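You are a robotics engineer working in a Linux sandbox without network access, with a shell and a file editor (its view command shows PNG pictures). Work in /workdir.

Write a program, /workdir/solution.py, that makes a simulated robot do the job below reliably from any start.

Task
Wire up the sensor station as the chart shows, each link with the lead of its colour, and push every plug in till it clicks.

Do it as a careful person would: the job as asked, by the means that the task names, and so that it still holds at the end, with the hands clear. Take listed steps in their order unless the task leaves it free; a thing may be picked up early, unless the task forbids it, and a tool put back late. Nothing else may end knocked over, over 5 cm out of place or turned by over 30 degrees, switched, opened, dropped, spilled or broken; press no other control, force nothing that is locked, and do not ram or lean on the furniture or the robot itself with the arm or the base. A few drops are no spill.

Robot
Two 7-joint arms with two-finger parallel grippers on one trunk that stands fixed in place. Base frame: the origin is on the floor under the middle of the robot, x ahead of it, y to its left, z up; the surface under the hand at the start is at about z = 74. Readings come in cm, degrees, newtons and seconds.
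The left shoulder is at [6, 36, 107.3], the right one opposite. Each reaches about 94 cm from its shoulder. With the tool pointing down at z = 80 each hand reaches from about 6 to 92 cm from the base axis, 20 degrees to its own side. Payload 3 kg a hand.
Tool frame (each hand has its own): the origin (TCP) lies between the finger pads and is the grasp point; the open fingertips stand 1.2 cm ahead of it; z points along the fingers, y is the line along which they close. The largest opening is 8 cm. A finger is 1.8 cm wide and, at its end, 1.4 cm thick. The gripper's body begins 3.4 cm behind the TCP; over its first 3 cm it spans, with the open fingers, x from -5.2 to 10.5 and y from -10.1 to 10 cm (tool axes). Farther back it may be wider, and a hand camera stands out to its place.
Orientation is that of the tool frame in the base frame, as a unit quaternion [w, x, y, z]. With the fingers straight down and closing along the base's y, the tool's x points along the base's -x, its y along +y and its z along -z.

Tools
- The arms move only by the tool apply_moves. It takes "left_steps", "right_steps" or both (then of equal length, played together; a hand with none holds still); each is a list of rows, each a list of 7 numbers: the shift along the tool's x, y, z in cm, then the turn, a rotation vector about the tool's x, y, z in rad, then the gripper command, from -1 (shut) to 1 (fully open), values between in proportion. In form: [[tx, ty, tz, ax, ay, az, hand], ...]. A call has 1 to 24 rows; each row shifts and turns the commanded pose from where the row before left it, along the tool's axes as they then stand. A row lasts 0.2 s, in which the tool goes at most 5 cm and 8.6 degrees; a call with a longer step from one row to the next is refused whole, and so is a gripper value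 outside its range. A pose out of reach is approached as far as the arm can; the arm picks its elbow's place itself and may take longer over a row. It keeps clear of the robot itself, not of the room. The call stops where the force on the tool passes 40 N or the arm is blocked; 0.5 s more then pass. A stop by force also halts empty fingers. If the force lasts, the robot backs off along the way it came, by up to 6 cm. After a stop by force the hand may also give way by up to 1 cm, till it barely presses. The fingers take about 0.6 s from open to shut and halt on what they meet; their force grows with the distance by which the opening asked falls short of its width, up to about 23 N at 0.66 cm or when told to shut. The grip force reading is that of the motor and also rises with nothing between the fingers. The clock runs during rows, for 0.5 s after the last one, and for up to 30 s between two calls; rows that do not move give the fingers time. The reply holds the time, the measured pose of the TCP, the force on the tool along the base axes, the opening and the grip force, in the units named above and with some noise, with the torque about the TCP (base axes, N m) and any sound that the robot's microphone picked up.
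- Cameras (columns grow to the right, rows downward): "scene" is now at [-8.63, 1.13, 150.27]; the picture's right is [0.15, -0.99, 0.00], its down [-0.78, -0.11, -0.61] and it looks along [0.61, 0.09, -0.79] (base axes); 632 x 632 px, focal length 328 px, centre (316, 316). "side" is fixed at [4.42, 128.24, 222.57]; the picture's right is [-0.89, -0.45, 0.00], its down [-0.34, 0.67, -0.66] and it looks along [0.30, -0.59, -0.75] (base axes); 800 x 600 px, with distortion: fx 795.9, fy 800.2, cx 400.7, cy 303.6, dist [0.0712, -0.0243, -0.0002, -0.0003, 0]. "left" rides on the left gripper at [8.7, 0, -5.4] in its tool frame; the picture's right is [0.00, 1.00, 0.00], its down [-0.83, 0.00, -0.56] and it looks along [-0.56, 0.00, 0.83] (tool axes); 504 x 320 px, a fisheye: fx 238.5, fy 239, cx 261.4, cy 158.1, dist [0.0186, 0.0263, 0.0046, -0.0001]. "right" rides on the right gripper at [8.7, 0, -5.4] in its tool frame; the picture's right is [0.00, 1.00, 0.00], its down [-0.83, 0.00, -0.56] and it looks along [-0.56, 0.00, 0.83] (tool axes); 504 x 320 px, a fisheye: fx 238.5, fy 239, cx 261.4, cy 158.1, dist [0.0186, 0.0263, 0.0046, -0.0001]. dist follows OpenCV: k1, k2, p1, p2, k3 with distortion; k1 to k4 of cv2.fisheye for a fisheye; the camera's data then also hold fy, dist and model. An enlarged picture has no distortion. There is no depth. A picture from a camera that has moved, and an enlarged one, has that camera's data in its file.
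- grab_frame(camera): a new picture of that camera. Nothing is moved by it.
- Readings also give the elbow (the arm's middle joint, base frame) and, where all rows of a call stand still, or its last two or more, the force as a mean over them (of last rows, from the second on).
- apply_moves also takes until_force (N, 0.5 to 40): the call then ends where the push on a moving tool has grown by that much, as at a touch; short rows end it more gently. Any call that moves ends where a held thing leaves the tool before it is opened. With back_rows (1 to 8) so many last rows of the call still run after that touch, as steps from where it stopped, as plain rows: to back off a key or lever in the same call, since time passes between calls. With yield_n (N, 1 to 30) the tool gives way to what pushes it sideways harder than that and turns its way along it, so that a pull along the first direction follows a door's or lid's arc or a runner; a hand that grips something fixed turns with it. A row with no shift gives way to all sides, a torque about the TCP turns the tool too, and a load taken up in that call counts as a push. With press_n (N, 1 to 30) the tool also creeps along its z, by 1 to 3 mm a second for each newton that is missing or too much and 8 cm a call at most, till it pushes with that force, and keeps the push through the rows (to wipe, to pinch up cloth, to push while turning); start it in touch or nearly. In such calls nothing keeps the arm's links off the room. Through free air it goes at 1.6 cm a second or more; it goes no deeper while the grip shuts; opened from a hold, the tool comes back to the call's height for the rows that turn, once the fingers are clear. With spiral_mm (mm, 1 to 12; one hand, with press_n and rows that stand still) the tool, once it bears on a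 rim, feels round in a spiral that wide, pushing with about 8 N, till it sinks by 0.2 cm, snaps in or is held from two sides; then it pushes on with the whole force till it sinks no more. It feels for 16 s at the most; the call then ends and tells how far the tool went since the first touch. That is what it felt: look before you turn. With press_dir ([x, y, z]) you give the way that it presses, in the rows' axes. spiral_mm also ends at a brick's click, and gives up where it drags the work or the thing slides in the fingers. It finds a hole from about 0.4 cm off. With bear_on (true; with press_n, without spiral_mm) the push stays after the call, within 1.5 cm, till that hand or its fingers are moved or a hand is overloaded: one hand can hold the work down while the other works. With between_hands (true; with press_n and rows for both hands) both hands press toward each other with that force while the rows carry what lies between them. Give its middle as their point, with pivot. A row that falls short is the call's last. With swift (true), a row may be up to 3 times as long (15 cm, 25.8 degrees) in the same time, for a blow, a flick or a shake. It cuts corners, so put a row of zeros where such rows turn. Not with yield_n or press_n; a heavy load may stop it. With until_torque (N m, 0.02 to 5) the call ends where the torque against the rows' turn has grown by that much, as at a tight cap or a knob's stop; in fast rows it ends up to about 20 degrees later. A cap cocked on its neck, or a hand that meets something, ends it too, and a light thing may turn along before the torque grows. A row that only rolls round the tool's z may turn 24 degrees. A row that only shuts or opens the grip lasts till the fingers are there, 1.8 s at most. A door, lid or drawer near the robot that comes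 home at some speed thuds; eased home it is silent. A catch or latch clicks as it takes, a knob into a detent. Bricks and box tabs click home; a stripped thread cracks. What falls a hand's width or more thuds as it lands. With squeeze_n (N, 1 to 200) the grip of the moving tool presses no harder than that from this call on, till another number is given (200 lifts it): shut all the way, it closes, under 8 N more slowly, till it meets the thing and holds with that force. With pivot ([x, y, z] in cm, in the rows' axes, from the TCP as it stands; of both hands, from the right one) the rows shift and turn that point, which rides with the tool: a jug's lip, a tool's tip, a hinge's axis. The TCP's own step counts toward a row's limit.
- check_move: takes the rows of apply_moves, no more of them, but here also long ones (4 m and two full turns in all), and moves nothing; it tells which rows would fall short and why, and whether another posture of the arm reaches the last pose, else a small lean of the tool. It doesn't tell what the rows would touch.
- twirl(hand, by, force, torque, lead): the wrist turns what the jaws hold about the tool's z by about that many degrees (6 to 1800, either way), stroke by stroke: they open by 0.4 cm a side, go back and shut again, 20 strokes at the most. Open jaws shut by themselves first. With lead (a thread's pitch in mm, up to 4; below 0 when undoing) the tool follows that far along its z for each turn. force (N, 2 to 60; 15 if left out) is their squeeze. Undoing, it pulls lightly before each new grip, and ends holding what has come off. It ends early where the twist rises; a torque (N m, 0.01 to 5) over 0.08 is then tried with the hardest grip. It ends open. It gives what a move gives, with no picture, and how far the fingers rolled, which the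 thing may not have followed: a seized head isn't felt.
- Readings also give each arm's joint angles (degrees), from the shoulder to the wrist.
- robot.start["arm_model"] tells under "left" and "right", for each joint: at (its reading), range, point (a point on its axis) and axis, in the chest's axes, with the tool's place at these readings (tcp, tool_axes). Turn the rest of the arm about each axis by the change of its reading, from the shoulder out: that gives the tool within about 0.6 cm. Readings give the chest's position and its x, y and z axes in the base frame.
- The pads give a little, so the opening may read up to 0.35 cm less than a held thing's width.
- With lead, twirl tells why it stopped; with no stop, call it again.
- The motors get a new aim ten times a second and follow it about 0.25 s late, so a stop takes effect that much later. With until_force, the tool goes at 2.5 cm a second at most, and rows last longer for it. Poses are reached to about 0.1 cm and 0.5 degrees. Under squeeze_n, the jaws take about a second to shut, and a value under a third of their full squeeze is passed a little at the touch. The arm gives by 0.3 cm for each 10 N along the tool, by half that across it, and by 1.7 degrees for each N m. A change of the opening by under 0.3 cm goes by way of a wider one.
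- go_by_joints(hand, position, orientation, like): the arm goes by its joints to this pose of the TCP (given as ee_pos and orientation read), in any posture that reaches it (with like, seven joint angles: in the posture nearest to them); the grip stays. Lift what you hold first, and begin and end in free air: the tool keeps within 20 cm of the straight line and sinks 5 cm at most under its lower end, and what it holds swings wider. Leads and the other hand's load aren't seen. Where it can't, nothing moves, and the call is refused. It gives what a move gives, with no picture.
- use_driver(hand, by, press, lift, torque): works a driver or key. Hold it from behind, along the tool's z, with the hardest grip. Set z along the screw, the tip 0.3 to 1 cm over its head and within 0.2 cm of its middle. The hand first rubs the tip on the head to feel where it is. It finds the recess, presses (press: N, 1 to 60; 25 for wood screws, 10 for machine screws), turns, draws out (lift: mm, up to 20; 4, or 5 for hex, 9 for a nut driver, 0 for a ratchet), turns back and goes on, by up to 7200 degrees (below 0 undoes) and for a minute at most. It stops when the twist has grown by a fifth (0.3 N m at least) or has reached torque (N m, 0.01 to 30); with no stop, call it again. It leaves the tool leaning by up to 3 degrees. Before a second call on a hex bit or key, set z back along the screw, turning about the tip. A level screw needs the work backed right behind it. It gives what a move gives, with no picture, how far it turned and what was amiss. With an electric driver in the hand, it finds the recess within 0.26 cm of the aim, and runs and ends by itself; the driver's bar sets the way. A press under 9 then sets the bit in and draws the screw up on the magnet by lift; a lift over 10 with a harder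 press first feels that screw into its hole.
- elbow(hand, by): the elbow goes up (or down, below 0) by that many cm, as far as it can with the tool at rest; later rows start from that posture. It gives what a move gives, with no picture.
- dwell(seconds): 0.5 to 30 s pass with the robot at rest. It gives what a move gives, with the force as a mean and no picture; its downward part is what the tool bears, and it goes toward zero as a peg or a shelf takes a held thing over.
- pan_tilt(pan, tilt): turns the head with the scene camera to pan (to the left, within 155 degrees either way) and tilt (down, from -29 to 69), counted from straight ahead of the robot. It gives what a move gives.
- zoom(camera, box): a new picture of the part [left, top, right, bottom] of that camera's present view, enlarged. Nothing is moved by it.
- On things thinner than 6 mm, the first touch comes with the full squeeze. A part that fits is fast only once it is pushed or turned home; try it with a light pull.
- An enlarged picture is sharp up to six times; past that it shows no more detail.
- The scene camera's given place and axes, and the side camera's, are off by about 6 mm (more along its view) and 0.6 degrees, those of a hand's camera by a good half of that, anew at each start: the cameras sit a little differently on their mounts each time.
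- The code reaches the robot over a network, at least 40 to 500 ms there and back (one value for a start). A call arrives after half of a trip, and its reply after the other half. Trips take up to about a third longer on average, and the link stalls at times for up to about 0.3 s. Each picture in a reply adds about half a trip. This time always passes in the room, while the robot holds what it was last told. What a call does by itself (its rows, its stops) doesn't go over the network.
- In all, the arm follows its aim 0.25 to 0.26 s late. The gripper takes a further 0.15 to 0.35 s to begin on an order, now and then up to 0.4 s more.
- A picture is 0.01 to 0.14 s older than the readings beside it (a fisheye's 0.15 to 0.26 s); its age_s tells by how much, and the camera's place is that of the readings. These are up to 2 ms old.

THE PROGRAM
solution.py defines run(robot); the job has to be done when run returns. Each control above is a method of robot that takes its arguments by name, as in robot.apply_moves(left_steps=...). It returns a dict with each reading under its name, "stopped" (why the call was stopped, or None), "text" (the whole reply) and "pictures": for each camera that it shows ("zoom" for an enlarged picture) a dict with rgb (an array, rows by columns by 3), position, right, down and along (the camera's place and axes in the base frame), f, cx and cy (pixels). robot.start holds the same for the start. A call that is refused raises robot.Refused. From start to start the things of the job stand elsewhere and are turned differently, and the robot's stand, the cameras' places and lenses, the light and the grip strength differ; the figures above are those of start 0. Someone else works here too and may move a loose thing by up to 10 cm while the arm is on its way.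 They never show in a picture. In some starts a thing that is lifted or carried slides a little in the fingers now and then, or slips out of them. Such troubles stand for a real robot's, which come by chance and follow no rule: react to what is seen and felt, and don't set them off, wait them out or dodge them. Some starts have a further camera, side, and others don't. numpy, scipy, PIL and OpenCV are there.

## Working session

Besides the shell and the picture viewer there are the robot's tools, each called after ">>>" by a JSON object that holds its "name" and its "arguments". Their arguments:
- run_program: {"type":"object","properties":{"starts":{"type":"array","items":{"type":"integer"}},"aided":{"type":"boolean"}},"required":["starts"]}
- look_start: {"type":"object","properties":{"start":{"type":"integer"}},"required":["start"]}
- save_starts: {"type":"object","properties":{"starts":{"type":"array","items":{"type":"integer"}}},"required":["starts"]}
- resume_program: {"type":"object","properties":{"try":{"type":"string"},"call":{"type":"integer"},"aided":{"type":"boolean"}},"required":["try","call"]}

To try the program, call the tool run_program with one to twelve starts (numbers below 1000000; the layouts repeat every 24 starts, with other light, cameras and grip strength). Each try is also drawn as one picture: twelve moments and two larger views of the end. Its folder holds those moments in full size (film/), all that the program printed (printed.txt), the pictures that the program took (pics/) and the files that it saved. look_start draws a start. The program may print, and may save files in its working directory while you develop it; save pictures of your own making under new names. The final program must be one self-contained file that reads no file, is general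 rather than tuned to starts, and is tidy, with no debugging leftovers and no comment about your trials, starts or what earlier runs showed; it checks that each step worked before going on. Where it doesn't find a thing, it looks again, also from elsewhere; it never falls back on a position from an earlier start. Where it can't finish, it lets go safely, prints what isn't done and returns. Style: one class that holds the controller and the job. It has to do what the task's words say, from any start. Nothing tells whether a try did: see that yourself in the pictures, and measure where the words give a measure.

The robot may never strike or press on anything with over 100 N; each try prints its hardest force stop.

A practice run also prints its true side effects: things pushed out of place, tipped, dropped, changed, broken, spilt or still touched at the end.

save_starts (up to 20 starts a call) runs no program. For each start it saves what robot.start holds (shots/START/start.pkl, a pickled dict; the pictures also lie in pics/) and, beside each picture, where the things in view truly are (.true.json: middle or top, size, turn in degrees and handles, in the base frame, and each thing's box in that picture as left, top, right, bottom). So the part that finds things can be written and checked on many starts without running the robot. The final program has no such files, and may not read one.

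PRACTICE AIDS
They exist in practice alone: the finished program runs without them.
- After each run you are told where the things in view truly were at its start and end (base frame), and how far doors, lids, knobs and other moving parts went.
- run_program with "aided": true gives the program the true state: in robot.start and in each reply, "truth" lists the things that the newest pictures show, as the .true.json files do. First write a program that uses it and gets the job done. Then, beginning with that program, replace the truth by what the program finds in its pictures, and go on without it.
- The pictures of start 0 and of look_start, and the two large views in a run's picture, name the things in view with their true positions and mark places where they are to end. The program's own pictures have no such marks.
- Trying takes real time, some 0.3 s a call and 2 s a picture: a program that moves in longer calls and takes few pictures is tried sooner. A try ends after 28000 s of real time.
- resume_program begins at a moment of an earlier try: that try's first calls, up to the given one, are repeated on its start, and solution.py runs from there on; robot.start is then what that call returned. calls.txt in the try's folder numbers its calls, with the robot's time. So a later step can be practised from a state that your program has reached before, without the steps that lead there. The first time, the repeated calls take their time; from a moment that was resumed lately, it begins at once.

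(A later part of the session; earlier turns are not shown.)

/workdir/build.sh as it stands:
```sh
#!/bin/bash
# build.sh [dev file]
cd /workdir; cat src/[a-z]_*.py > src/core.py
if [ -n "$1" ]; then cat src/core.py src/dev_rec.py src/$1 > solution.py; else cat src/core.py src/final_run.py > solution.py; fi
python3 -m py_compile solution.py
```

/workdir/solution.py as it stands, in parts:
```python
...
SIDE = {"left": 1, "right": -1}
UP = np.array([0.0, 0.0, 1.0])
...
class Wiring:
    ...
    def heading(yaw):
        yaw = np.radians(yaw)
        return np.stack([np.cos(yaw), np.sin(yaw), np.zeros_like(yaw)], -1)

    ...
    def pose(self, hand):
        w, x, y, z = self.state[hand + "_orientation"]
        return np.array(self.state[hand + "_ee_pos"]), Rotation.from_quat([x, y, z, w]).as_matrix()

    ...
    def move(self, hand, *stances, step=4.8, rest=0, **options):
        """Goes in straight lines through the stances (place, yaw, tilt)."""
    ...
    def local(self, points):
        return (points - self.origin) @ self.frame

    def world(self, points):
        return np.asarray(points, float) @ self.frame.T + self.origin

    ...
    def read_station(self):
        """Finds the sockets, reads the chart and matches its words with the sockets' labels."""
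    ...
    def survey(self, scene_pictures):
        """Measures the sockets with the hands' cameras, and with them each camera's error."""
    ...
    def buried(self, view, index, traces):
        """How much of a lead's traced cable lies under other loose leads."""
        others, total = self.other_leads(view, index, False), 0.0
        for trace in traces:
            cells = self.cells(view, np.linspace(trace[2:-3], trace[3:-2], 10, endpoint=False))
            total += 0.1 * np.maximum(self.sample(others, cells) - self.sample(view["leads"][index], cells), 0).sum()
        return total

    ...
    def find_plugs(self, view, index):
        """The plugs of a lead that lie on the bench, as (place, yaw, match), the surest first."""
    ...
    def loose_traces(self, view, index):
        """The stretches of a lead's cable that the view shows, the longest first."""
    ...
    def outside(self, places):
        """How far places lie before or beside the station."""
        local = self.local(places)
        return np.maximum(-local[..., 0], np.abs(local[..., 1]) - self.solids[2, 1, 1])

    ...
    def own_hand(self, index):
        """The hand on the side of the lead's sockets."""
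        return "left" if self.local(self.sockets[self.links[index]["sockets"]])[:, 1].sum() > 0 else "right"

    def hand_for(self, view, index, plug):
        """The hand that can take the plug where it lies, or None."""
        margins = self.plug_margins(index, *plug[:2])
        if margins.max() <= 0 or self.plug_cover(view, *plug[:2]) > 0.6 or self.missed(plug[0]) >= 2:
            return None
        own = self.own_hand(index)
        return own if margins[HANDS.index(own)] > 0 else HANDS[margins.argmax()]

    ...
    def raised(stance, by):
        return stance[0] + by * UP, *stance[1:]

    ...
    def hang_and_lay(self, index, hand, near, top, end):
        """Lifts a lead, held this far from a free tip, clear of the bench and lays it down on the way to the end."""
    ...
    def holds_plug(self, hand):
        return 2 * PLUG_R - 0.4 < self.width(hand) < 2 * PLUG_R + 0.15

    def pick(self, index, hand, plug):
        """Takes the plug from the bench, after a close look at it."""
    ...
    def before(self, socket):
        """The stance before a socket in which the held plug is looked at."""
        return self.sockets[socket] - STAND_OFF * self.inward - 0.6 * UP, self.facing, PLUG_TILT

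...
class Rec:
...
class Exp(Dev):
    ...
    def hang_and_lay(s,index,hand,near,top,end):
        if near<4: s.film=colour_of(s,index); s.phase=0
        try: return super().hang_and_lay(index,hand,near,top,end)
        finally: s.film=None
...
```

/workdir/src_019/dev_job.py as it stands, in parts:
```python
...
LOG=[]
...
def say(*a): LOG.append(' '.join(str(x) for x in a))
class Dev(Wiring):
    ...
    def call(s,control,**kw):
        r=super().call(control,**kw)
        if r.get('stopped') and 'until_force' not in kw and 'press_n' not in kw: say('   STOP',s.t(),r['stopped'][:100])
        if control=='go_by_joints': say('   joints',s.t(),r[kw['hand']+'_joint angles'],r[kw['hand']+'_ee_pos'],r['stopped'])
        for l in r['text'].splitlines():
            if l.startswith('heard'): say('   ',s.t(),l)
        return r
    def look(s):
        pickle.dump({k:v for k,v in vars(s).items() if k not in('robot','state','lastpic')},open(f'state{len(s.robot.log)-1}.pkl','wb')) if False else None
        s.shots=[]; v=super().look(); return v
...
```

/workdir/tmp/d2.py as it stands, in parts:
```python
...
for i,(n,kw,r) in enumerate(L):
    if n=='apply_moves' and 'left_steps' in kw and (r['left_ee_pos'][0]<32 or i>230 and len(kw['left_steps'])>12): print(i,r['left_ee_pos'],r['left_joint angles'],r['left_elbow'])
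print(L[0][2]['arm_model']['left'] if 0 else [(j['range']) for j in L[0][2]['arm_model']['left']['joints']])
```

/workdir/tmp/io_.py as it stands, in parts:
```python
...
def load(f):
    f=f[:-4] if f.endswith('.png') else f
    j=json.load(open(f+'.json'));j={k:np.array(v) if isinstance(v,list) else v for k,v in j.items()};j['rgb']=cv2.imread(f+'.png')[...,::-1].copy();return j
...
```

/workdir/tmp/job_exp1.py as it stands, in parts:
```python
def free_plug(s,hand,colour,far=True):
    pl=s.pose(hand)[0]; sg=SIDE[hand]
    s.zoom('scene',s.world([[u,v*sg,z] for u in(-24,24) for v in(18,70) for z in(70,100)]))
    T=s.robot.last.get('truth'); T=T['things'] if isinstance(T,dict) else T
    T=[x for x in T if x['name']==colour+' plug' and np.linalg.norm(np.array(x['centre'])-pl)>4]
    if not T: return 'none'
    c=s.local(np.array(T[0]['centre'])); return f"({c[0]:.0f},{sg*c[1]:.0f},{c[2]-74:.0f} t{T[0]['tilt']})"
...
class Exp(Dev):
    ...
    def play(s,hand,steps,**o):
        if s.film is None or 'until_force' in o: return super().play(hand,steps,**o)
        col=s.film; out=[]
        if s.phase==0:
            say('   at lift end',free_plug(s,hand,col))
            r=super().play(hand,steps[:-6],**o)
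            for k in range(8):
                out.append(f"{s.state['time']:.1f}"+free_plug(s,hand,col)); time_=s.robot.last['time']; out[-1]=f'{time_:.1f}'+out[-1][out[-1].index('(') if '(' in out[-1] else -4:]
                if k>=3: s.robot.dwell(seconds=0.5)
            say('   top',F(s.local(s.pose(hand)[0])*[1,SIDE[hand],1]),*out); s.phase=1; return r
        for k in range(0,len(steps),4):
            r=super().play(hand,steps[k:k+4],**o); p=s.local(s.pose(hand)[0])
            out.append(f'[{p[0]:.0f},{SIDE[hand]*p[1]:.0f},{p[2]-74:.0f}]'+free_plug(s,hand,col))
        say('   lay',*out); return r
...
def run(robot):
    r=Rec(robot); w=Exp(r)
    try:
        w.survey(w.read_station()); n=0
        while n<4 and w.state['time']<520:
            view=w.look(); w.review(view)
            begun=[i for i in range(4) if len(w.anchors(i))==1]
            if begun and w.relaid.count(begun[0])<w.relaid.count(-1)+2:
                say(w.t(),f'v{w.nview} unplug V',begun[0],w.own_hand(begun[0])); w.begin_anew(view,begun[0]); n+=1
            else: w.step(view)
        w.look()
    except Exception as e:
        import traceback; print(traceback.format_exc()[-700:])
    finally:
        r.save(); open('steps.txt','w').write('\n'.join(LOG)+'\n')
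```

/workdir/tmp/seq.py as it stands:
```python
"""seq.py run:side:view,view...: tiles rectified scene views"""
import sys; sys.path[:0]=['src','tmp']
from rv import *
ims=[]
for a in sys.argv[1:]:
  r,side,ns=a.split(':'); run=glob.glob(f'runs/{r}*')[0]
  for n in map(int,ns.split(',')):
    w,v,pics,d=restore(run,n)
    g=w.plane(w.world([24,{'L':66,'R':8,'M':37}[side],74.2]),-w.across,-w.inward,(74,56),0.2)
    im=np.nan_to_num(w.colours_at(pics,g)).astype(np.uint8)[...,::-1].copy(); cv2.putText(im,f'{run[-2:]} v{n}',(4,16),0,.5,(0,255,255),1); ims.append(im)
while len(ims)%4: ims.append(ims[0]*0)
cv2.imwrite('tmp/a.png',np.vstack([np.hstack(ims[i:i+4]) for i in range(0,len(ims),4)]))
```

>>> {"name": "run_program", "arguments": {"starts": [57,62,56,106], "aided": true}}

```text
start 57: the program ran to its end; ended at 108 s after 50 calls; force stops 0; side effects: io green b is still touched; picture: runs/021_start57/film.png
truly, at the start (base frame, cm): orange lead middle [60.8, 55.9, 74.3]; orange plug middle [74.6, 55.0, 74.7], turned 77.0 degrees; orange plug middle [73.6, 50.7, 74.7], turned 77.0 degrees; grey lead middle [72.7, 46.4, 74.3]; grey plug middle [86.2, 43.4, 74.7], turned 64.0 degrees; grey plug middle [84.3, 39.4, 74.7], turned 64.0 degrees; purple lead middle [78.3, -20.9, 74.3]; purple plug middle [92.0, -21.9, 74.7], turned 77.0 degrees; purple plug middle [91.0, -26.2, 74.7], turned 77.0 degrees; green lead middle [62.9, -37.7, 74.3]; green plug middle [75.1, -31.5, 74.7], turned 107.0 degrees; green plug middle [76.5, -35.7, 74.7], turned 107.0 degrees
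truly, at the end (base frame, cm): orange lead middle [60.8, 55.9, 74.3]; orange plug middle [74.6, 55.0, 74.7], turned 77.0 degrees; orange plug middle [73.6, 50.7, 74.7], turned 77.0 degrees; grey lead middle [72.7, 46.4, 74.3]; grey plug middle [86.2, 43.4, 74.7], turned 64.0 degrees; grey plug middle [84.3, 39.4, 74.7], turned 64.0 degrees; purple lead middle [78.3, -20.9, 74.3]; purple plug middle [92.0, -21.9, 74.7], turned 77.0 degrees; purple plug middle [91.0, -26.2, 74.7], turned 77.0 degrees; green lead middle [75.4, -48.0, 106.0]; green plug middle [74.1, -45.9, 81.7], turned -94.0 degrees; green plug middle [81.8, -48.2, 128.2], turned 90.0 degrees
k)
  File "solution.py", line 971, in hang_and_lay
    return not (self.move(hand, top, step=2.0, rest=6) or self.move(hand, *arc, step=2.0, rest=2))
                ~~~~~~~~~^^^^^^^^^^^^^^^^^^^^^^^^^^^^^
  File "solution.py", line 159, in move
    return self.play(hand, steps + [np.zeros(6)] * rest, **options)
           ~~~~~~~~~^^^^^^^^^^^^^^^^^^^^^^^^^^^^^^^^^^^^^^^^^^^^^^^
  File "solution.py", line 1322, in play
    out.append(f"{s.state['time']:.1f}"+free_plug(s,hand,col)); time_=s.robot.last['time']; out[-1]=f'{time_:.1f}'+out[-1][out[-1].index('(') if '(' in out[-1] else -4:]
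                                                                      ~~~~~~~~~~~~^^^^^^^^
KeyError: 'time'

start 62: the program ran to its end; ended at 101 s after 48 calls; force stops 0; side effects: io green b is still touched; picture: runs/021_start62/film.png
truly, at the start (base frame, cm): orange lead middle [63.0, 57.4, 74.3]; orange plug middle [76.5, 60.1, 74.7], turned 92.0 degrees; orange plug middle [76.7, 55.7, 74.7], turned 92.0 degrees; grey lead middle [78.9, 41.4, 74.3]; grey plug middle [92.6, 43.0, 74.7], turned 87.0 degrees; grey plug middle [92.3, 38.5, 74.7], turned 87.0 degrees; purple lead middle [78.9, -18.0, 76.0]; purple plug middle [91.3, -13.1, 74.7], turned 96.0 degrees; purple plug middle [91.8, -17.5, 74.7], turned 96.0 degrees; green lead middle [60.5, -29.1, 74.3]; green plug middle [73.1, -34.5, 74.7], turned 58.0 degrees; green plug middle [70.8, -38.2, 74.7], turned 58.0 degrees
truly, at the end (base frame, cm): orange lead middle [63.0, 57.4, 74.3]; orange plug middle [76.5, 60.1, 74.7], turned 92.0 degrees; orange plug middle [76.7, 55.7, 74.7], turned 92.0 degrees; grey lead middle [78.9, 41.4, 74.3]; grey plug middle [92.6, 43.0, 74.7], turned 87.0 degrees; grey plug middle [92.3, 38.5, 74.7], turned 87.0 degrees; purple lead middle [78.9, -18.0, 76.0]; purple plug middle [91.3, -13.1, 74.7], turned 96.0 degrees; purple plug middle [91.8, -17.5, 74.7], turned 96.0 degrees; green lead middle [84.0, -49.6, 105.9]; green plug middle [84.8, -48.3, 81.5], turned -91.0 degrees; green plug middle [88.9, -49.0, 128.3], turned 92.0 degrees
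k)
  File "solution.py", line 971, in hang_and_lay
    return not (self.move(hand, top, step=2.0, rest=6) or self.move(hand, *arc, step=2.0, rest=2))
                ~~~~~~~~~^^^^^^^^^^^^^^^^^^^^^^^^^^^^^
  File "solution.py", line 159, in move
    return self.play(hand, steps + [np.zeros(6)] * rest, **options)
           ~~~~~~~~~^^^^^^^^^^^^^^^^^^^^^^^^^^^^^^^^^^^^^^^^^^^^^^^
  File "solution.py", line 1322, in play
    out.append(f"{s.state['time']:.1f}"+free_plug(s,hand,col)); time_=s.robot.last['time']; out[-1]=f'{time_:.1f}'+out[-1][out[-1].index('(') if '(' in out[-1] else -4:]
                                                                      ~~~~~~~~~~~~^^^^^^^^
KeyError: 'time'

start 56: the program ran to its end; ended at 113 s after 48 calls; force stops 0; side effects: io grey b is still touched; picture: runs/021_start56/film.png
truly, at the start (base frame, cm): orange lead middle [77.5, 43.2, 74.3]; orange plug middle [91.0, 41.4, 74.7], turned 77.0 degrees; orange plug middle [90.0, 37.1, 74.7], turned 77.0 degrees; grey lead middle [53.7, 43.7, 74.2]; grey plug middle [67.4, 42.1, 74.7], turned 75.0 degrees; grey plug middle [66.2, 37.9, 74.7], turned 75.0 degrees; purple lead middle [73.7, -19.1, 74.3]; purple plug middle [87.6, -18.3, 74.7], turned 77.0 degrees; purple plug middle [86.6, -22.6, 74.7], turned 77.0 degrees; green lead middle [67.5, -29.6, 74.3]; green plug middle [80.1, -35.1, 74.7], turned 57.0 degrees; green plug middle [77.7, -38.8, 74.7], turned 57.0 degrees; wiring chart middle [94.4, 10.0, 95.3], turned -90.0 degrees
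truly, at the end (base frame, cm): orange lead middle [77.5, 43.2, 74.3]; orange plug middle [91.0, 41.4, 74.7], turned 77.0 degrees; orange plug middle [90.0, 37.1, 74.8], turned 77.0 degrees; grey lead middle [76.8, 61.1, 106.2]; grey plug middle [73.6, 60.4, 81.7], turned -86.0 degrees; grey plug middle [84.4, 63.0, 128.4], turned 95.0 degrees; purple lead middle [73.7, -19.1, 74.3]; purple plug middle [87.6, -18.3, 74.7], turned 77.0 degrees; purple plug middle [86.6, -22.6, 74.7], turned 77.0 degrees; green lead middle [67.5, -29.6, 74.3]; green plug middle [80.1, -35.1, 74.7], turned 57.0 degrees; green plug middle [77.7, -38.8, 74.7], turned 57.0 degrees
k)
  File "solution.py", line 971, in hang_and_lay
    return not (self.move(hand, top, step=2.0, rest=6) or self.move(hand, *arc, step=2.0, rest=2))
                ~~~~~~~~~^^^^^^^^^^^^^^^^^^^^^^^^^^^^^
  File "solution.py", line 159, in move
    return self.play(hand, steps + [np.zeros(6)] * rest, **options)
           ~~~~~~~~~^^^^^^^^^^^^^^^^^^^^^^^^^^^^^^^^^^^^^^^^^^^^^^^
  File "solution.py", line 1322, in play
    out.append(f"{s.state['time']:.1f}"+free_plug(s,hand,col)); time_=s.robot.last['time']; out[-1]=f'{time_:.1f}'+out[-1][out[-1].index('(') if '(' in out[-1] else -4:]
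                                                                      ~~~~~~~~~~~~^^^^^^^^
KeyError: 'time'

start 106: the program ran to its end; ended at 93 s after 48 calls; force stops 0; side effects: io orange a is still touched; picture: runs/021_start106/film.png
truly, at the start (base frame, cm): orange lead middle [58.6, 53.3, 74.3]; orange plug middle [72.4, 53.6, 74.7], turned 82.0 degrees; orange plug middle [71.7, 49.3, 74.7], turned 82.0 degrees; grey lead middle [75.8, 40.7, 74.3]; grey plug middle [88.4, 45.7, 74.7], turned 107.0 degrees; grey plug middle [89.7, 41.5, 74.7], turned 107.0 degrees; purple lead middle [80.4, -14.1, 77.4]; purple plug middle [90.3, -21.2, 74.7], turned 56.0 degrees; purple plug middle [87.8, -24.9, 74.7], turned 56.0 degrees; green lead middle [59.8, -28.5, 74.3]; green plug middle [72.5, -33.6, 74.7], turned 59.0 degrees; green plug middle [70.3, -37.4, 74.7], turned 59.0 degrees
truly, at the end (base frame, cm): orange lead middle [77.1, 68.7, 105.6]; orange plug middle [81.6, 67.8, 128.1], turned 90.0 degrees; orange plug middle [78.3, 68.3, 80.9], turned -83.0 degrees; grey lead middle [75.8, 40.5, 74.3]; grey plug middle [88.3, 45.7, 74.8], turned 110.0 degrees; grey plug middle [89.7, 41.5, 74.8], turned 107.0 degrees; purple lead middle [80.4, -14.1, 77.4]; purple plug middle [90.3, -21.2, 74.7], turned 56.0 degrees; purple plug middle [87.8, -24.9, 74.7], turned 56.0 degrees; green lead middle [59.8, -28.5, 74.3]; green plug middle [72.5, -33.6, 74.7], turned 59.0 degrees; green plug middle [70.3, -37.4, 74.7], turned 59.0 degrees
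k)
  File "solution.py", line 971, in hang_and_lay
    return not (self.move(hand, top, step=2.0, rest=6) or self.move(hand, *arc, step=2.0, rest=2))
                ~~~~~~~~~^^^^^^^^^^^^^^^^^^^^^^^^^^^^^
  File "solution.py", line 159, in move
    return self.play(hand, steps + [np.zeros(6)] * rest, **options)
           ~~~~~~~~~^^^^^^^^^^^^^^^^^^^^^^^^^^^^^^^^^^^^^^^^^^^^^^^
  File "solution.py", line 1322, in play
    out.append(f"{s.state['time']:.1f}"+free_plug(s,hand,col)); time_=s.robot.last['time']; out[-1]=f'{time_:.1f}'+out[-1][out[-1].index('(') if '(' in out[-1] else -4:]
                                                                      ~~~~~~~~~~~~^^^^^^^^
KeyError: 'time'
```

```bash
cd /workdir && python3 - <<'EOF'
s=open('tmp/job_exp1.py').read()
i=s.index("                out.append(f\"{s.state"); j=s.index("            say('   top'")
s=s[:i]+"                out.append(free_plug(s,hand,col))\n                if k>=3: s.robot.dwell(seconds=0.5)\n"+s[j:]
s=s.replace("for k in range(8):","for k in range(12):").replace("print(traceback.format_exc()[-700:])","print(traceback.format_exc()[-300:])")
open('tmp/job_exp1.py','w').write(s)
EOF
./build.sh dev_job.py && cat tmp/job_exp1.py >> solution.py && python3 -m py_compile solution.py
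```

```text
(no output)
```

>>> {"name": "run_program", "arguments": {"starts": [57,62,56,106], "aided": true}}

```text
start 57: the program ran to its end; ended at 533 s after 292 calls; force stops 0; side effects: io green a on the floor; io green b on the floor; picture: runs/022_start57/film.png
truly, at the start (base frame, cm): orange lead middle [60.8, 55.9, 74.3]; orange plug middle [74.6, 55.0, 74.7], turned 77.0 degrees; orange plug middle [73.6, 50.7, 74.7], turned 77.0 degrees; grey lead middle [72.7, 46.4, 74.3]; grey plug middle [86.2, 43.4, 74.7], turned 64.0 degrees; grey plug middle [84.3, 39.4, 74.7], turned 64.0 degrees; purple lead middle [78.3, -20.9, 74.3]; purple plug middle [92.0, -21.9, 74.7], turned 77.0 degrees; purple plug middle [91.0, -26.2, 74.7], turned 77.0 degrees; green lead middle [62.9, -37.7, 74.3]; green plug middle [75.1, -31.5, 74.7], turned 107.0 degrees; green plug middle [76.5, -35.7, 74.7], turned 107.0 degrees
truly, at the end (base frame, cm): orange lead middle [60.8, 55.9, 74.3]; orange plug middle [74.6, 55.0, 74.7], turned 77.0 degrees; orange plug middle [73.6, 50.7, 74.7], turned 77.0 degrees; grey lead middle [72.7, 46.4, 74.3]; grey plug middle [86.2, 43.4, 74.7], turned 64.0 degrees; grey plug middle [84.3, 39.4, 74.7], turned 64.0 degrees; purple lead middle [56.4, -16.7, 76.8]; purple plug middle [67.3, -5.5, 78.0], turned -90.0 degrees; purple plug middle [67.3, -30.5, 74.8], turned 54.0 degrees; green lead middle [48.8, -27.4, 0.5]; green plug middle [52.1, -17.7, 0.8], turned 18.0 degrees; green plug middle [46.2, -11.3, 1.1], turned 4.0 degrees

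start 62: the program ran to its end; ended at 602 s after 380 calls; force stops 0; side effects: io green lead is still touched; picture: runs/022_start62/film.png
truly, at the start (base frame, cm): orange lead middle [63.0, 57.4, 74.3]; orange plug middle [76.5, 60.1, 74.7], turned 92.0 degrees; orange plug middle [76.7, 55.7, 74.7], turned 92.0 degrees; grey lead middle [78.9, 41.4, 74.3]; grey plug middle [92.6, 43.0, 74.7], turned 87.0 degrees; grey plug middle [92.3, 38.5, 74.7], turned 87.0 degrees; purple lead middle [78.9, -18.0, 76.0]; purple plug middle [91.3, -13.1, 74.7], turned 96.0 degrees; purple plug middle [91.8, -17.5, 74.7], turned 96.0 degrees; green lead middle [60.5, -29.1, 74.3]; green plug middle [73.1, -34.5, 74.7], turned 58.0 degrees; green plug middle [70.8, -38.2, 74.7], turned 58.0 degrees
truly, at the end (base frame, cm): orange lead middle [57.7, 45.9, 75.7]; orange plug middle [67.3, 33.0, 78.1], turned 90.0 degrees; orange plug middle [71.0, 59.2, 74.8], turned -54.0 degrees; grey lead middle [78.9, 41.4, 74.3]; grey plug middle [92.6, 43.0, 74.7], turned 87.0 degrees; grey plug middle [92.3, 38.5, 74.7], turned 87.0 degrees; purple lead middle [78.9, -18.0, 76.0]; purple plug middle [91.3, -13.1, 74.7], turned 96.0 degrees; purple plug middle [91.8, -17.5, 74.7], turned 96.0 degrees; green lead middle [28.7, -57.9, 99.5]; green plug middle [28.6, -56.3, 78.8], turned -156.0 degrees; green plug middle [32.3, -62.0, 97.7], turned 26.0 degrees

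start 56: the program ran to its end; ended at 627 s after 330 calls; force stops 0; side effects: none; picture: runs/022_start56/film.png
truly, at the start (base frame, cm): orange lead middle [77.5, 43.2, 74.3]; orange plug middle [91.0, 41.4, 74.7], turned 77.0 degrees; orange plug middle [90.0, 37.1, 74.7], turned 77.0 degrees; grey lead middle [53.7, 43.7, 74.2]; grey plug middle [67.4, 42.1, 74.7], turned 75.0 degrees; grey plug middle [66.2, 37.9, 74.7], turned 75.0 degrees; purple lead middle [73.7, -19.1, 74.3]; purple plug middle [87.6, -18.3, 74.7], turned 77.0 degrees; purple plug middle [86.6, -22.6, 74.7], turned 77.0 degrees; green lead middle [67.5, -29.6, 74.3]; green plug middle [80.1, -35.1, 74.7], turned 57.0 degrees; green plug middle [77.7, -38.8, 74.7], turned 57.0 degrees; wiring chart middle [94.4, 10.0, 95.3], turned -90.0 degrees
truly, at the end (base frame, cm): orange lead middle [55.8, 46.6, 74.5]; orange plug middle [62.7, 45.0, 74.8], turned -25.0 degrees; orange plug middle [71.3, 55.0, 74.8], turned -75.0 degrees; grey lead middle [54.9, 22.1, 75.5]; grey plug middle [67.3, 17.8, 78.0], turned -90.0 degrees; grey plug middle [67.3, 25.5, 78.1], turned 90.0 degrees; purple lead middle [73.8, -18.6, 74.3]; purple plug middle [87.6, -18.3, 74.8], turned 77.0 degrees; purple plug middle [86.8, -19.9, 74.7], turned 84.0 degrees; green lead middle [56.9, -21.1, 75.0]; green plug middle [68.7, -30.5, 74.8], turned 56.0 degrees; green plug middle [67.3, -13.0, 78.0], turned 91.0 degrees

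start 106: the program ran to its end; ended at 536 s after 376 calls; force stops 0; side effects: none; picture: runs/022_start106/film.png
truly, at the start (base frame, cm): orange lead middle [58.6, 53.3, 74.3]; orange plug middle [72.4, 53.6, 74.7], turned 82.0 degrees; orange plug middle [71.7, 49.3, 74.7], turned 82.0 degrees; grey lead middle [75.8, 40.7, 74.3]; grey plug middle [88.4, 45.7, 74.7], turned 107.0 degrees; grey plug middle [89.7, 41.5, 74.7], turned 107.0 degrees; purple lead middle [80.4, -14.1, 77.4]; purple plug middle [90.3, -21.2, 74.7], turned 56.0 degrees; purple plug middle [87.8, -24.9, 74.7], turned 56.0 degrees; green lead middle [59.8, -28.5, 74.3]; green plug middle [72.5, -33.6, 74.7], turned 59.0 degrees; green plug middle [70.3, -37.4, 74.7], turned 59.0 degrees
truly, at the end (base frame, cm): orange lead middle [57.3, 22.0, 77.6]; orange plug middle [67.3, 33.0, 77.9], turned 90.0 degrees; orange plug middle [67.3, 12.6, 78.0], turned -90.0 degrees; grey lead middle [57.8, 38.5, 76.6]; grey plug middle [67.3, 25.5, 78.0], turned 90.0 degrees; grey plug middle [70.2, 52.0, 74.8], turned -51.0 degrees; purple lead middle [80.4, -14.1, 77.4]; purple plug middle [90.3, -21.2, 74.7], turned 56.0 degrees; purple plug middle [87.8, -24.9, 74.7], turned 56.0 degrees; green lead middle [59.8, -28.5, 74.3]; green plug middle [72.5, -33.6, 74.7], turned 59.0 degrees; green plug middle [70.3, -37.4, 74.7], turned 59.0 degrees
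```

```bash
cd /workdir; grep -hE "^#|top|lay \[|heard: pop|STOP" runs/022_start{57,62}/steps.txt | cut -c1-330 | sed 's/ t\([0-9]*\))/ \1)/g'
```

```text
#36 t60 v1 plug_in V 3 right ([76.5 -36.1 74.7] 16.38 1.00)
   top [11.4 58.0 128.7] (7,59,8 4) (11,56,8 10) (2,58,8 2) (8,58,8 6) (11,57,8 10) (5,56,8 3) (4,58,8 1) (7,59,8 4) (9,58,8 7) (8,57,8 6) (7,57,8 4) (7,57,8 4)
   lay [12,58,47](8,57,3 1) [10,54,42](6,55,2 56) [6,48,41](5,55,2 56) [3,42,38](5,53,1 72) [-0,36,34](5,53,1 85) [-3,31,28](4,52,1 90) [-5,28,22](4,52,1 90) [-6,25,15](4,52,1 90) [-7,24,7](5,51,1 90) [-7,23,3](5,51,1 90)
#101 t167 v3 unplug V 3 right
    #105 t180 heard: pop
   top [18.1 52.8 128.7] (16,55,8 7) (12,50,8 3) (16,54,8 7) (13,52,8 2) (13,51,8 3) (15,54,8 6) (12,51,8 3) (15,53,8 5) (14,53,8 4) (14,53,8 4) (14,53,8 4) (14,53,8 4)
   lay [18,53,47](14,53,3 4) [16,50,42](12,51,2 56) [11,45,41](12,51,2 64) [6,39,38](11,50,1 72) [2,34,34](11,49,1 86) [-1,30,28](10,49,1 90) [-4,27,22](10,49,1 90) [-6,25,15](10,48,1 90) [-7,24,7](11,48,1 90) [-8,23,3](11,47,1 90)
#163 t271 v4 unplug V 3 right
    #167 t283 heard: pop
   top [-9.7 23.1 99.2] (-18,23,-20 3) (-18,23,-20 4) (-18,23,-20 4) (-18,23,-20 4) (-18,23,-20 4) (-18,23,-20 4) (-18,23,-20 4) (-18,23,-20 4) (-18,23,-20 4) (-18,23,-20 4) (-18,23,-20 4) (-18,23,-20 4)
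#201 t347 v5 relay 2 right ([86.5 -25.4 75.4] 2.70 15.00) 7.50 ([85.9 -45.8 125.0] -0.24 41.50) ([59.5 -16.9 75.4] -0.24 15.00)
#225 t418 v7 plug_in V 2 right ([75.5 -35.4 74.7] -9.78 0.99)
   top [9.7 53.8 128.6] (4,53,8 6) (5,54,8 5) (4,53,8 6) (4,53,8 6) (4,53,8 6) (4,53,8 6) (4,53,8 6) (4,53,8 6) (4,53,8 6) (4,53,8 6) (4,53,8 6) (4,53,8 6)
   lay [10,54,47](4,54,3 12) [8,50,42](2,52,2 44) [5,44,41](2,52,2 56) [3,38,39](3,50,2 65) [0,32,35](1,47,1 73) [-2,27,32](-1,41,1 90) [-4,23,25](-1,41,1 90) [-6,19,19](-1,41,1 90) [-7,17,11](-1,41,1 90) [-8,16,3](-2,41,1 90) [-8,16,3](-2,41,1 90)
#35 t55 v1 plug_in V 3 right ([71.0 -38.3 74.8] -32.30 0.99)
   top [18.4 59.1 128.6] (15,58,7 5) (13,59,8 2) (12,59,8 1) (13,59,8 3) (14,59,8 3) (14,59,8 3) (14,59,8 3) (14,59,8 3) (14,59,8 3) (14,59,8 3) (14,59,8 3) (14,59,8 3)
   lay [19,59,47](13,59,3 3) [16,56,43](13,59,3 4) [12,50,41](12,57,2 63) [8,44,39](4,48,1 71) [4,39,36](0,43,1 72) [0,34,32](0,43,1 84) [-2,30,26](0,42,1 90) [-5,27,20](0,43,1 90) [-6,25,13](-1,43,1 90) [-7,23,5](-4,40,1 90) [-7,23,3](-4,39,1 90)
#100 t154 v3 unplug V 3 right
    #104 t166 heard: pop
   top [18.4 59.2 128.5] (16,61,7 6) (12,57,7 3) (13,58,7 2) (16,62,7 8) (15,61,7 5) (12,58,7 2) (12,57,8 3) (13,58,7 2) (15,59,7 4) (16,60,7 6) (15,60,7 4) (13,59,7 2)
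   lay [19,59,47](14,59,3 4) [16,56,42](13,58,2 58) [12,50,41](13,57,2 56) [8,44,39](11,53,1 72) [4,39,35](10,53,1 80) [0,34,32](9,51,1 90) [-2,30,26](8,50,1 90) [-5,27,20](8,50,1 90) [-6,25,13](9,49,1 90) [-7,23,5](9,49,1 90) [-8,23,3](9,49,1 90)
#162 t249 v4 unplug V 3 right
    #166 t261 heard: pop
   top [11.8 57.7 128.6] (9,60,8 7) (5,55,8 3) (6,56,8 3) (10,60,8 7) (9,60,8 6) (7,57,8 1) (5,56,8 3) (7,56,8 2) (9,58,8 4) (9,59,8 6) (8,58,8 3) (8,58,8 3)
   lay [12,58,47](7,58,3 3) [10,54,43](5,56,2 56) [6,48,41](6,55,1 72) [3,42,38](-20,32,-4 17) [-0,36,34](-20,38,-9 3) [-3,31,28](-19,34,-15 3) [-5,28,22](-17,29,-22 3) [-7,25,15](-19,26,-28 2) [-7,24,7](-20,24,-34 3) [-8,23,4](-21,24,-36 4)
#222 t342 v5 relay 3 right ([52.9 -13.9 75.4] 6.00 3.00) 34.96 ([68.3 -20.2 86.3] 85.29 26.96) ([59.9 -20.6 75.4] 85.29 3.00)
#239 t380 v7 relay 3 right ([52.5 -20.7 75.4] 18.00 3.00) 32.98 ([69.0 -21.6 87.4] 85.29 24.98) ([60.6 -21.4 75.4] 85.29 3.00)
    #254 t414 heard: pop
#257 t418 v9 plug_in V 0 left ([76.1 59.8 74.8] 1.37 0.95)
   top [11.6 57.8 128.6] (3,57,8 2) (7,58,7 4) (10,58,7 7) (6,57,7 1) (4,57,7 2) (5,57,7 0) (8,58,7 4) (9,58,7 6) (7,57,7 4) (6,57,7 2) (7,57,7 3) (7,57,7 3)
   lay [12,58,47](7,57,3 3) [10,54,42](5,55,2 56) [6,48,41](4,54,2 65) [3,42,38](3,53,1 72) [-0,36,34](1,50,1 89) [-3,31,28](-1,47,1 90) [-5,28,22](-1,47,1 90) [-7,25,15](-1,47,1 90) [-7,24,7](-4,44,1 90) [-8,23,3](-4,43,1 90)
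#320 t510 v11 unplug V 0 left
    #324 t521 heard: pop
   top [11.9 57.6 128.6] (9,59,7 5) (6,55,7 3) (6,55,7 3) (9,59,7 6) (9,60,7 5) (7,57,7 2) (6,56,7 2) (6,56,7 2) (8,57,7 3) (8,58,7 3) (7,57,7 3) (7,57,7 3)
   lay [12,58,47](7,58,3 3) [10,54,42](5,56,2 55) [6,48,41](4,54,1 71) [3,42,38](2,51,1 72) [-0,36,34](2,50,1 88) [-3,31,28](2,50,1 90) [-5,27,22](2,50,1 90) [-6,25,15](2,50,1 90) [-7,24,7](2,50,1 90) [-8,23,3](2,49,1 90)
```

```bash
cd /workdir && sed -n '/^#163/,/^#201/p' runs/022_start57/steps.txt | cut -c1-250; python3 - <<'EOF'
import pickle
for run,a,b in (('022_start57',150,200),):
  log=pickle.load(open(f'/workdir/runs/{run}/log.pkl','rb'))
  for i in range(a,b):
    n,kw,r=log[i]
    T=r.get('truth'); T=T['things'] if isinstance(T,dict) else T
    g=[x['centre'] for x in T or [] if x['name']=='green plug']
    if n=='apply_moves': print(i,r['time'],len(kw['right_steps']) if 'right_steps' in kw else 'L',r['right_ee_pos'],r['right_force'],r['right_gripper_width'],(r['stopped'] or '')[:90],[k for k in kw if 'steps' not in k])
    elif n=='zoom' and (i<172 or i>192): print(i,g)
EOF
python3 tmp/seq.py 022_start57:R:3,4,5 022_start62:R:3,4,5,7,9
```

```text
#163 t271 v4 unplug V 3 right
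    #167 t283 heard: pop
   at lift end (-20,23,-3 t3)
   top [-9.7 23.1 99.2] (-18,23,-20 t3) (-18,23,-20 t4) (-18,23,-20 t4) (-18,23,-20 t4) (-18,23,-20 t4) (-18,23,-20 t4) (-18,23,-20 t4) (-18,23,-20 t4) (-18,23,-20 t4) (-18,23,-20 t4) (-18,23,-20 t4) (-18,23,-20 t4)
   #192 t308 hang_and_lay right 3.60 ([80.4 -48.0 128.5] -0.24 45.00) ([61.4 -13.1 77.4] -0.24 17.00) -> False at ([59.2 -13.1 99.2] -0.07 23.18) w 1.36
    #196 t339 heard: thud, thud
   #197 t342 put_down  -> None at ([57.5 -13.1 83.0] -0.05 23.32) w 2.37
#201 t347 v5 relay 2 right ([86.5 -25.4 75.4] 2.70 15.00) 7.50 ([85.9 -45.8 125.0] -0.24 41.50) ([59.5 -16.9 75.4] -0.24 15.00)
150 252.4 4 [61.32, -13.31, 77.37] [-0.6, 0.6, -0.6] 1.36  []
151 [[79.5, -37.5, 74.8], [62.5, -13.3, 76.7]]
152 [[79.5, -37.5, 74.8], [62.5, -13.3, 76.7]]
153 255.3 5 [64.6, -13.19, 78.74] [0.2, -0.5, -0.7] 1.36  []
154 256.3 1 [64.64, -13.09, 78.78] [0.4, -0.3, 1.2] 1.36  []
155 257.4 1 [64.65, -13.08, 78.78] [-0.1, 0.4, -0.4] 1.36  []
156 258.4 1 [64.63, -13.14, 78.74] [0.5, -0.6, -0.6] 1.36  []
157 263.0 3 [66.32, -12.96, 78.66] [0.1, 1.7, -0.1] 1.36 stopped in row 3 (right hand): it sank and bears again, or is held from two sides; the com ['press_n', 'press_dir', 'spiral_mm']
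158 265.2 5 [66.32, -12.96, 78.66] [-0.2, 0.1, 0.2] 2.85  []
159 266.8 4 [64.2, -13.04, 86.13] [0.1, 0.7, 0.7] 2.85  []
160 270.8 15 [29.95, -59.91, 110.16] [0.8, -0.4, -0.4] 2.85  []
161 [[79.5, -37.4, 74.8], [67.4, -13.0, 78.0]]
162 [[79.5, -37.4, 74.8], [67.4, -13.0, 78.0]]
163 [[79.5, -37.4, 74.8], [67.4, -13.0, 78.0]]
164 277.1 15 [65.98, -12.84, 86.42] [-1.0, 0.3, -0.4] 2.85  []
165 281.1 16 [66.41, -13.29, 78.55] [-0.1, 0.4, 0.6] 2.85  ['until_force']
166 283.3 5 [66.34, -13.02, 78.55] [-1.0, 4.5, 0.1] 1.36  []
167 285.4 6 [64.91, -13.26, 78.52] [-0.6, 0.2, 0.3] 1.36  []
168 287.1 4 [61.39, -12.99, 77.58] [-0.3, 0.2, -1.1] 1.36  []
169 304.8 24 [56.53, -13.01, 117.77] [0.3, -0.8, -0.6] 1.36 stopped in row 22 (right hand): the force on the tool changed by as much as was asked; the ['until_force']
170 [[48.7, -12.6, 71.3], [57.6, -13.0, 117.5]]
171 307.9 8 [59.2, -13.1, 99.16] [-0.3, -0.1, 0.2] 1.36  []
193 327.0 1 [57.97, -13.03, 99.14] [0.0, -0.1, -0.2] 1.36  []
194 332.7 24 [57.79, -13.11, 87.08] [-0.8, 0.2, -1.4] 1.36  ['until_force']
195 338.8 24 [57.7, -13.14, 75.47] [-0.3, 0.2, -0.6] 1.36 stopped in row 24 (right hand): the force on the tool changed by as much as was asked; the ['until_force']
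196 340.8 5 [57.7, -13.15, 75.47] [0.4, 0.1, 0.1] 2.37  []
197 342.3 3 [57.52, -13.1, 82.99] [-0.2, 0.1, 0.1] 2.37  []
198 346.9 15 [30.35, -60.12, 109.89] [-0.1, 0.4, -0.5] 2.37  []
199 [[52.1, -17.7, 0.8], [46.2, -11.3, 1.1]]
```

View /workdir/tmp/a.png

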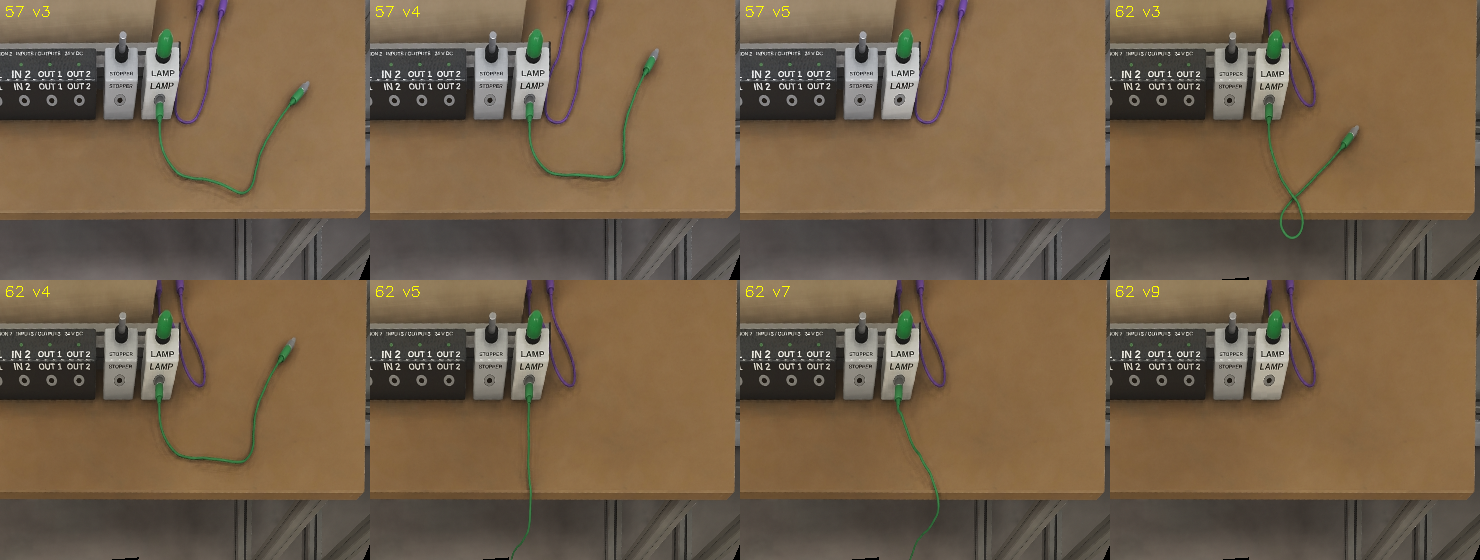

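```bash
cd /workdir && grep -hE "^#|lift end|lay \[|STOP|False|put_down" runs/022_start{56,106}/steps.txt | cut -c1-300 | sed 's/ t\([0-9]*\))/ \1)/g'; grep -h "lift end" runs/022_start{57,62}/steps.txt
```

```text
#35 t64 v1 plug_in V 1 left ([65.6 38.2 74.7] -10.71 0.94)
   at lift end (-13,31,7 4)
   lay [14,53,47](9,53,3 3) [13,50,43](8,53,2 47) [9,44,41](8,52,2 57) [5,37,39](8,52,2 64) [2,32,35](5,47,1 72) [-1,27,32](5,47,1 82) [-3,23,25](2,43,1 90) [-6,18,19](2,43,1 90) [-6,17,11](2,44,1 90) [-7,16,4](3,41,1 90) [-7,16,4](3,41,1 90)
#100 t180 v3 unplug V 1 left
   at lift end (-17,16,7 3)
   lay [14,53,47](9,53,3 19) [13,50,43](8,52,2 56) [9,44,41](9,53,2 56) [5,37,40](9,53,1 69) [2,32,36](8,50,1 72) [-1,27,32](4,45,1 90) [-4,23,25](4,45,1 90) [-6,18,19](4,45,1 90) [-7,17,11](3,45,1 90) [-8,15,4](3,45,1 90) [-8,15,4](6,43,1 90)
#163 t293 v4 unplug V 1 left
   at lift end (-16,17,7 3)
   lay [14,53,47](11,54,3 0) [13,50,42](10,54,2 62) [9,43,41](10,54,1 68) [5,37,39](8,51,1 72) [2,32,35](8,51,1 73) [-1,26,32](4,45,1 90) [-3,23,25](4,45,1 90) [-6,19,19](4,45,1 90) [-7,17,11](4,46,1 90) [-7,16,3](4,46,1 90) [-7,16,3](4,46,1 90)
#227 t408 v5 plug_in V 1 left ([72.4 56.0 74.7] 51.31 1.00)
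#245 t453 v7 relay 0 left ([82.4 43.8 75.4] 17.35 3.00) 11.50 ([82.8 65.4 121.0] 0.29 37.50) ([58.4 38.6 75.4] 0.29 3.00)
   #263 t515 put_down 2.80 -> None at ([58.0 38.4 83.0] 0.45 2.75) w 2.8
#267 t519 v9 plug_in V 3 right ([78.0 -38.9 74.7] -32.25 0.99)
   at lift end (-1,43,7 4)
   lay [9,58,47](5,58,3 2) [8,55,43](15,57,2 56) [5,48,41](9,51,2 56) [2,42,38](10,50,1 72) [-1,36,34](10,49,1 72) [-4,32,29](5,45,1 90) [-6,28,22](5,45,1 90) [-7,25,15](5,44,1 90) [-7,24,7](2,42,1 90) [-8,23,3](2,42,1 90)
#35 t50 v1 plug_in V 0 left ([72.4 53.9 74.8] -8.40 0.98)
   at lift end (-14,49,8 6)
   lay [12,58,47](6,61,3 26) [10,55,42](18,61,2 64) [6,48,41](16,52,1 72) [3,42,38](16,52,1 72) [-0,36,34](15,51,1 72) [-3,32,28](12,46,1 72) [-5,28,22](11,44,1 90) [-6,25,15](11,42,1 90) [-7,24,7](11,41,1 91) [-7,23,3](11,41,1 90)
#100 t141 v3 unplug V 0 left
   at lift end (-17,23,7 5)
   lay [11,58,47](7,58,3 19) [10,54,43](6,56,2 56) [6,48,41](2,51,1 71) [3,42,38](-11,40,1 72) [-1,36,34](-11,40,1 73) [-3,31,29](-12,39,1 90) [-5,27,22](-13,42,1 90) [-7,25,15](-14,42,1 90) [-8,24,7](-14,42,1 90) [-8,23,3](-14,42,1 90)
   #156 t220 press 15.00 -> False at ([66.0 33.0 78.5] -0.26 16.55) w 1.36
#163 t228 v4 unplug V 0 left
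   at lift end (-16,25,7 5)
   lay [11,58,47](8,59,3 3) [9,55,42](8,59,3 3) [6,48,41](6,57,1 69) [3,42,38](6,57,1 72) [-1,36,34](5,57,1 86) [-3,32,28](5,56,1 90) [-5,28,21](5,56,1 90) [-7,25,15](5,55,1 90) [-7,24,7](5,54,1 90) [-8,23,3](6,54,1 90)
#226 t322 v5 plug_in V 0 left ([74.7 64.4 74.8] 45.44 0.98)
#248 t364 v7 plug_in V 1 left ([88.6 45.9 74.8] 17.26 0.98)
   at lift end (8,34,7 3)
   lay [14,53,47](9,54,3 13) [12,50,43](7,52,2 56) [9,43,41](7,52,2 56) [5,37,39](-8,31,2 37) [2,32,35](-9,28,1 72) [-1,27,31](-10,26,1 76) [-3,22,25](-10,24,1 90) [-6,18,19](-8,24,1 90) [-7,17,11](-8,24,1 90) [-7,16,4](-8,24,1 90) [-7,16,3](-8,24,1 90)
#314 t449 v9 unplug V 1 left
   at lift end (-18,15,7 3)
   lay [14,53,47](8,53,3 17) [12,50,42](6,52,2 56) [8,44,41](7,51,2 63) [5,38,39](1,43,1 72) [2,32,35](1,43,1 78) [-1,27,32](1,42,1 90) [-4,23,25](1,42,1 90) [-6,19,18](1,42,1 90) [-7,17,11](1,42,1 90) [-8,16,3](1,42,1 90) [-8,16,3](1,42,1 90)
   at lift end (-6,48,8 t1)
   at lift end (-17,23,8 t3)
   at lift end (-20,23,-3 t3)
   at lift end (-5,44,8 t6)
   at lift end (-7,43,8 t5)
   at lift end (-17,23,8 t3)
   at lift end (-15,24,8 t5)
   at lift end (-8,48,8 t4)
   at lift end (-17,23,7 t3)
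```

```bash
cd /workdir && cat > tmp/job_exp2.py <<'EOF'

def free_plug(s,hand,colour):
    pl=s.pose(hand)[0]; sg=SIDE[hand]
    r=s.robot.grab_frame(camera='scene')
    T=r.get('truth'); T=T['things'] if isinstance(T,dict) else T
    T=[x for x in T if x['name']==colour+' plug' and np.linalg.norm(np.array(x['centre'])-pl)>4]
    if not T: return None
    c=s.local(np.array(T[0]['centre'])); return [c[0],sg*c[1],c[2]-74,T[0]['tilt']]
def colour_of(s,index):
    return {(0,3):'green',(1,2):'purple',(5,6):'grey',(4,7):'orange'}[tuple(sorted(s.links[index]['sockets']))]
def profile(name,top,end):
    H=top[0][2]-end[0][2]
    def at(share,h): return (np.r_[(top[0]+share*(end[0]-top[0]))[:2],end[0][2]+h*H],end[1],top[2]+share*(end[2]-top[2]))
    if name=='arc': return [at(np.sin(a),0.78*np.cos(a)) for a in np.linspace(0,np.pi/2,5)]
    if name=='line': return [at(0,0.9),at(1,0)]
    if name=='steep': return [at(0,0.9),at(0.25,0.5),at(1,0.08),at(1,0)]
def run(robot):
    r=Rec(robot); w=Dev(r); out=[]
    try:
        w.survey(w.read_station()); view=w.look()
        inner=INNER
        best=[]
        for index in range(4):
            plugs=w.find_plugs(view,index)[:2]
            if len(plugs)<2: continue
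            hand=w.own_hand(index)
            for a,b in (plugs,plugs[::-1]):
                is_inner=SIDE[hand]*np.cross(w.heading(a[1]),b[0]-a[0])[2]>0
                if is_inner==inner and w.hand_for(view,index,a)==hand: best.append((w.buried(view,index,w.loose_traces(view,index))-0.01*w.outside(a[0]),index,hand,a))
        _,index,hand,plug=min(best,key=lambda x:x[0]); col=colour_of(w,index); sg=SIDE[hand]
        assert w.pick(index,hand,plug)
        socket=max(w.links[index]['sockets'],key=lambda i:sg*w.local(w.sockets[i])[1]); sv=sg*w.local(w.sockets[socket])[1]
        top=(w.world([13,sg*(sv+33),w.bench+54.5]),w.facing,45.); end=w.before(socket)
        w.hang_and_lay(index,hand,3.6,top,end)
        for k in range(36):
            p=free_plug(w,hand,col)
            if k: out.append((inner,col,sv,name,step,p))
            name,step=[('arc',2.),('line',2.),('steep',2.),('arc',4.5),('line',4.5),('steep',4.5)][k%6]
            if p is None or p[2]<0:
                f=w.world([-22,sg*sv,w.bench+12]); st=w.move(hand,(f,w.facing,17.),(f*[1,1,0]+top[0][2]*UP,*top[1:]),top,step=3.,until_force=6.,rest=3)
                say('front lift',st)
            else: w.move(hand,w.raised(end,8),(np.r_[(0.2*end[0]+0.8*top[0])[:2],top[0][2]-8],w.facing,40.),top,step=3.,rest=3)
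            w.state=w.call('dwell',seconds=2.5)
            if not w.holds_plug(hand): break
            w.move(hand,*profile(name,top,end),step=step,rest=5)
    except Exception as e:
        import traceback; print(traceback.format_exc()[-300:])
    finally:
        pickle.dump(out,open('lays.pkl','wb')); open('steps.txt','w').write('\n'.join(LOG)+'\n'); print(len(out))
EOF
./build.sh dev_job.py && cat tmp/job_exp2.py >> solution.py && echo "INNER=property" >/dev/null; python3 - <<'EOF'
s=open('/workdir/solution.py').read()
s=s.replace("inner=INNER","inner=bool(int(abs(robot.start['left_ee_pos'][0])*100)%2)")
open('/workdir/solution.py','w').write(s)
import pickle
print([(n,int(abs(pickle.load(open(f'/workdir/shots/{n}/start.pkl','rb'))['left_ee_pos'][0])*100)%2) for n in range(24)])
EOF
python3 -m py_compile solution.py
```

```text
[(0, 0), (1, 1), (2, 1), (3, 0), (4, 0), (5, 0), (6, 1), (7, 1), (8, 1), (9, 0), (10, 1), (11, 1), (12, 0), (13, 1), (14, 0), (15, 1), (16, 1), (17, 0), (18, 0), (19, 0), (20, 0), (21, 0), (22, 1), (23, 0)]
```

```bash
cd /workdir && python3 - <<'EOF'
s=open('tmp/job_exp2.py').read()
s=s.replace("inner=INNER","inner=bool(int(abs(robot.start['left_ee_pos'][0])*100)%2)")
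s=s.replace("if is_inner==inner and w.hand_for(view,index,a)==hand: best.append((w.buried(","if w.hand_for(view,index,a)==hand: best.append((100*(is_inner!=inner)+w.buried(")
s=s.replace("0.01*w.outside(a[0]),index,hand,a))","0.01*w.outside(a[0]),index,hand,a,is_inner))").replace("_,index,hand,plug=min","_,index,hand,plug,inner=min")
s=s.replace("print(len(out))","print(len(out),out and out[0][:2])")
open('tmp/job_exp2.py','w').write(s)
EOF
./build.sh dev_job.py && cat tmp/job_exp2.py >> solution.py && python3 -m py_compile solution.py
```

```text
(no output)
```

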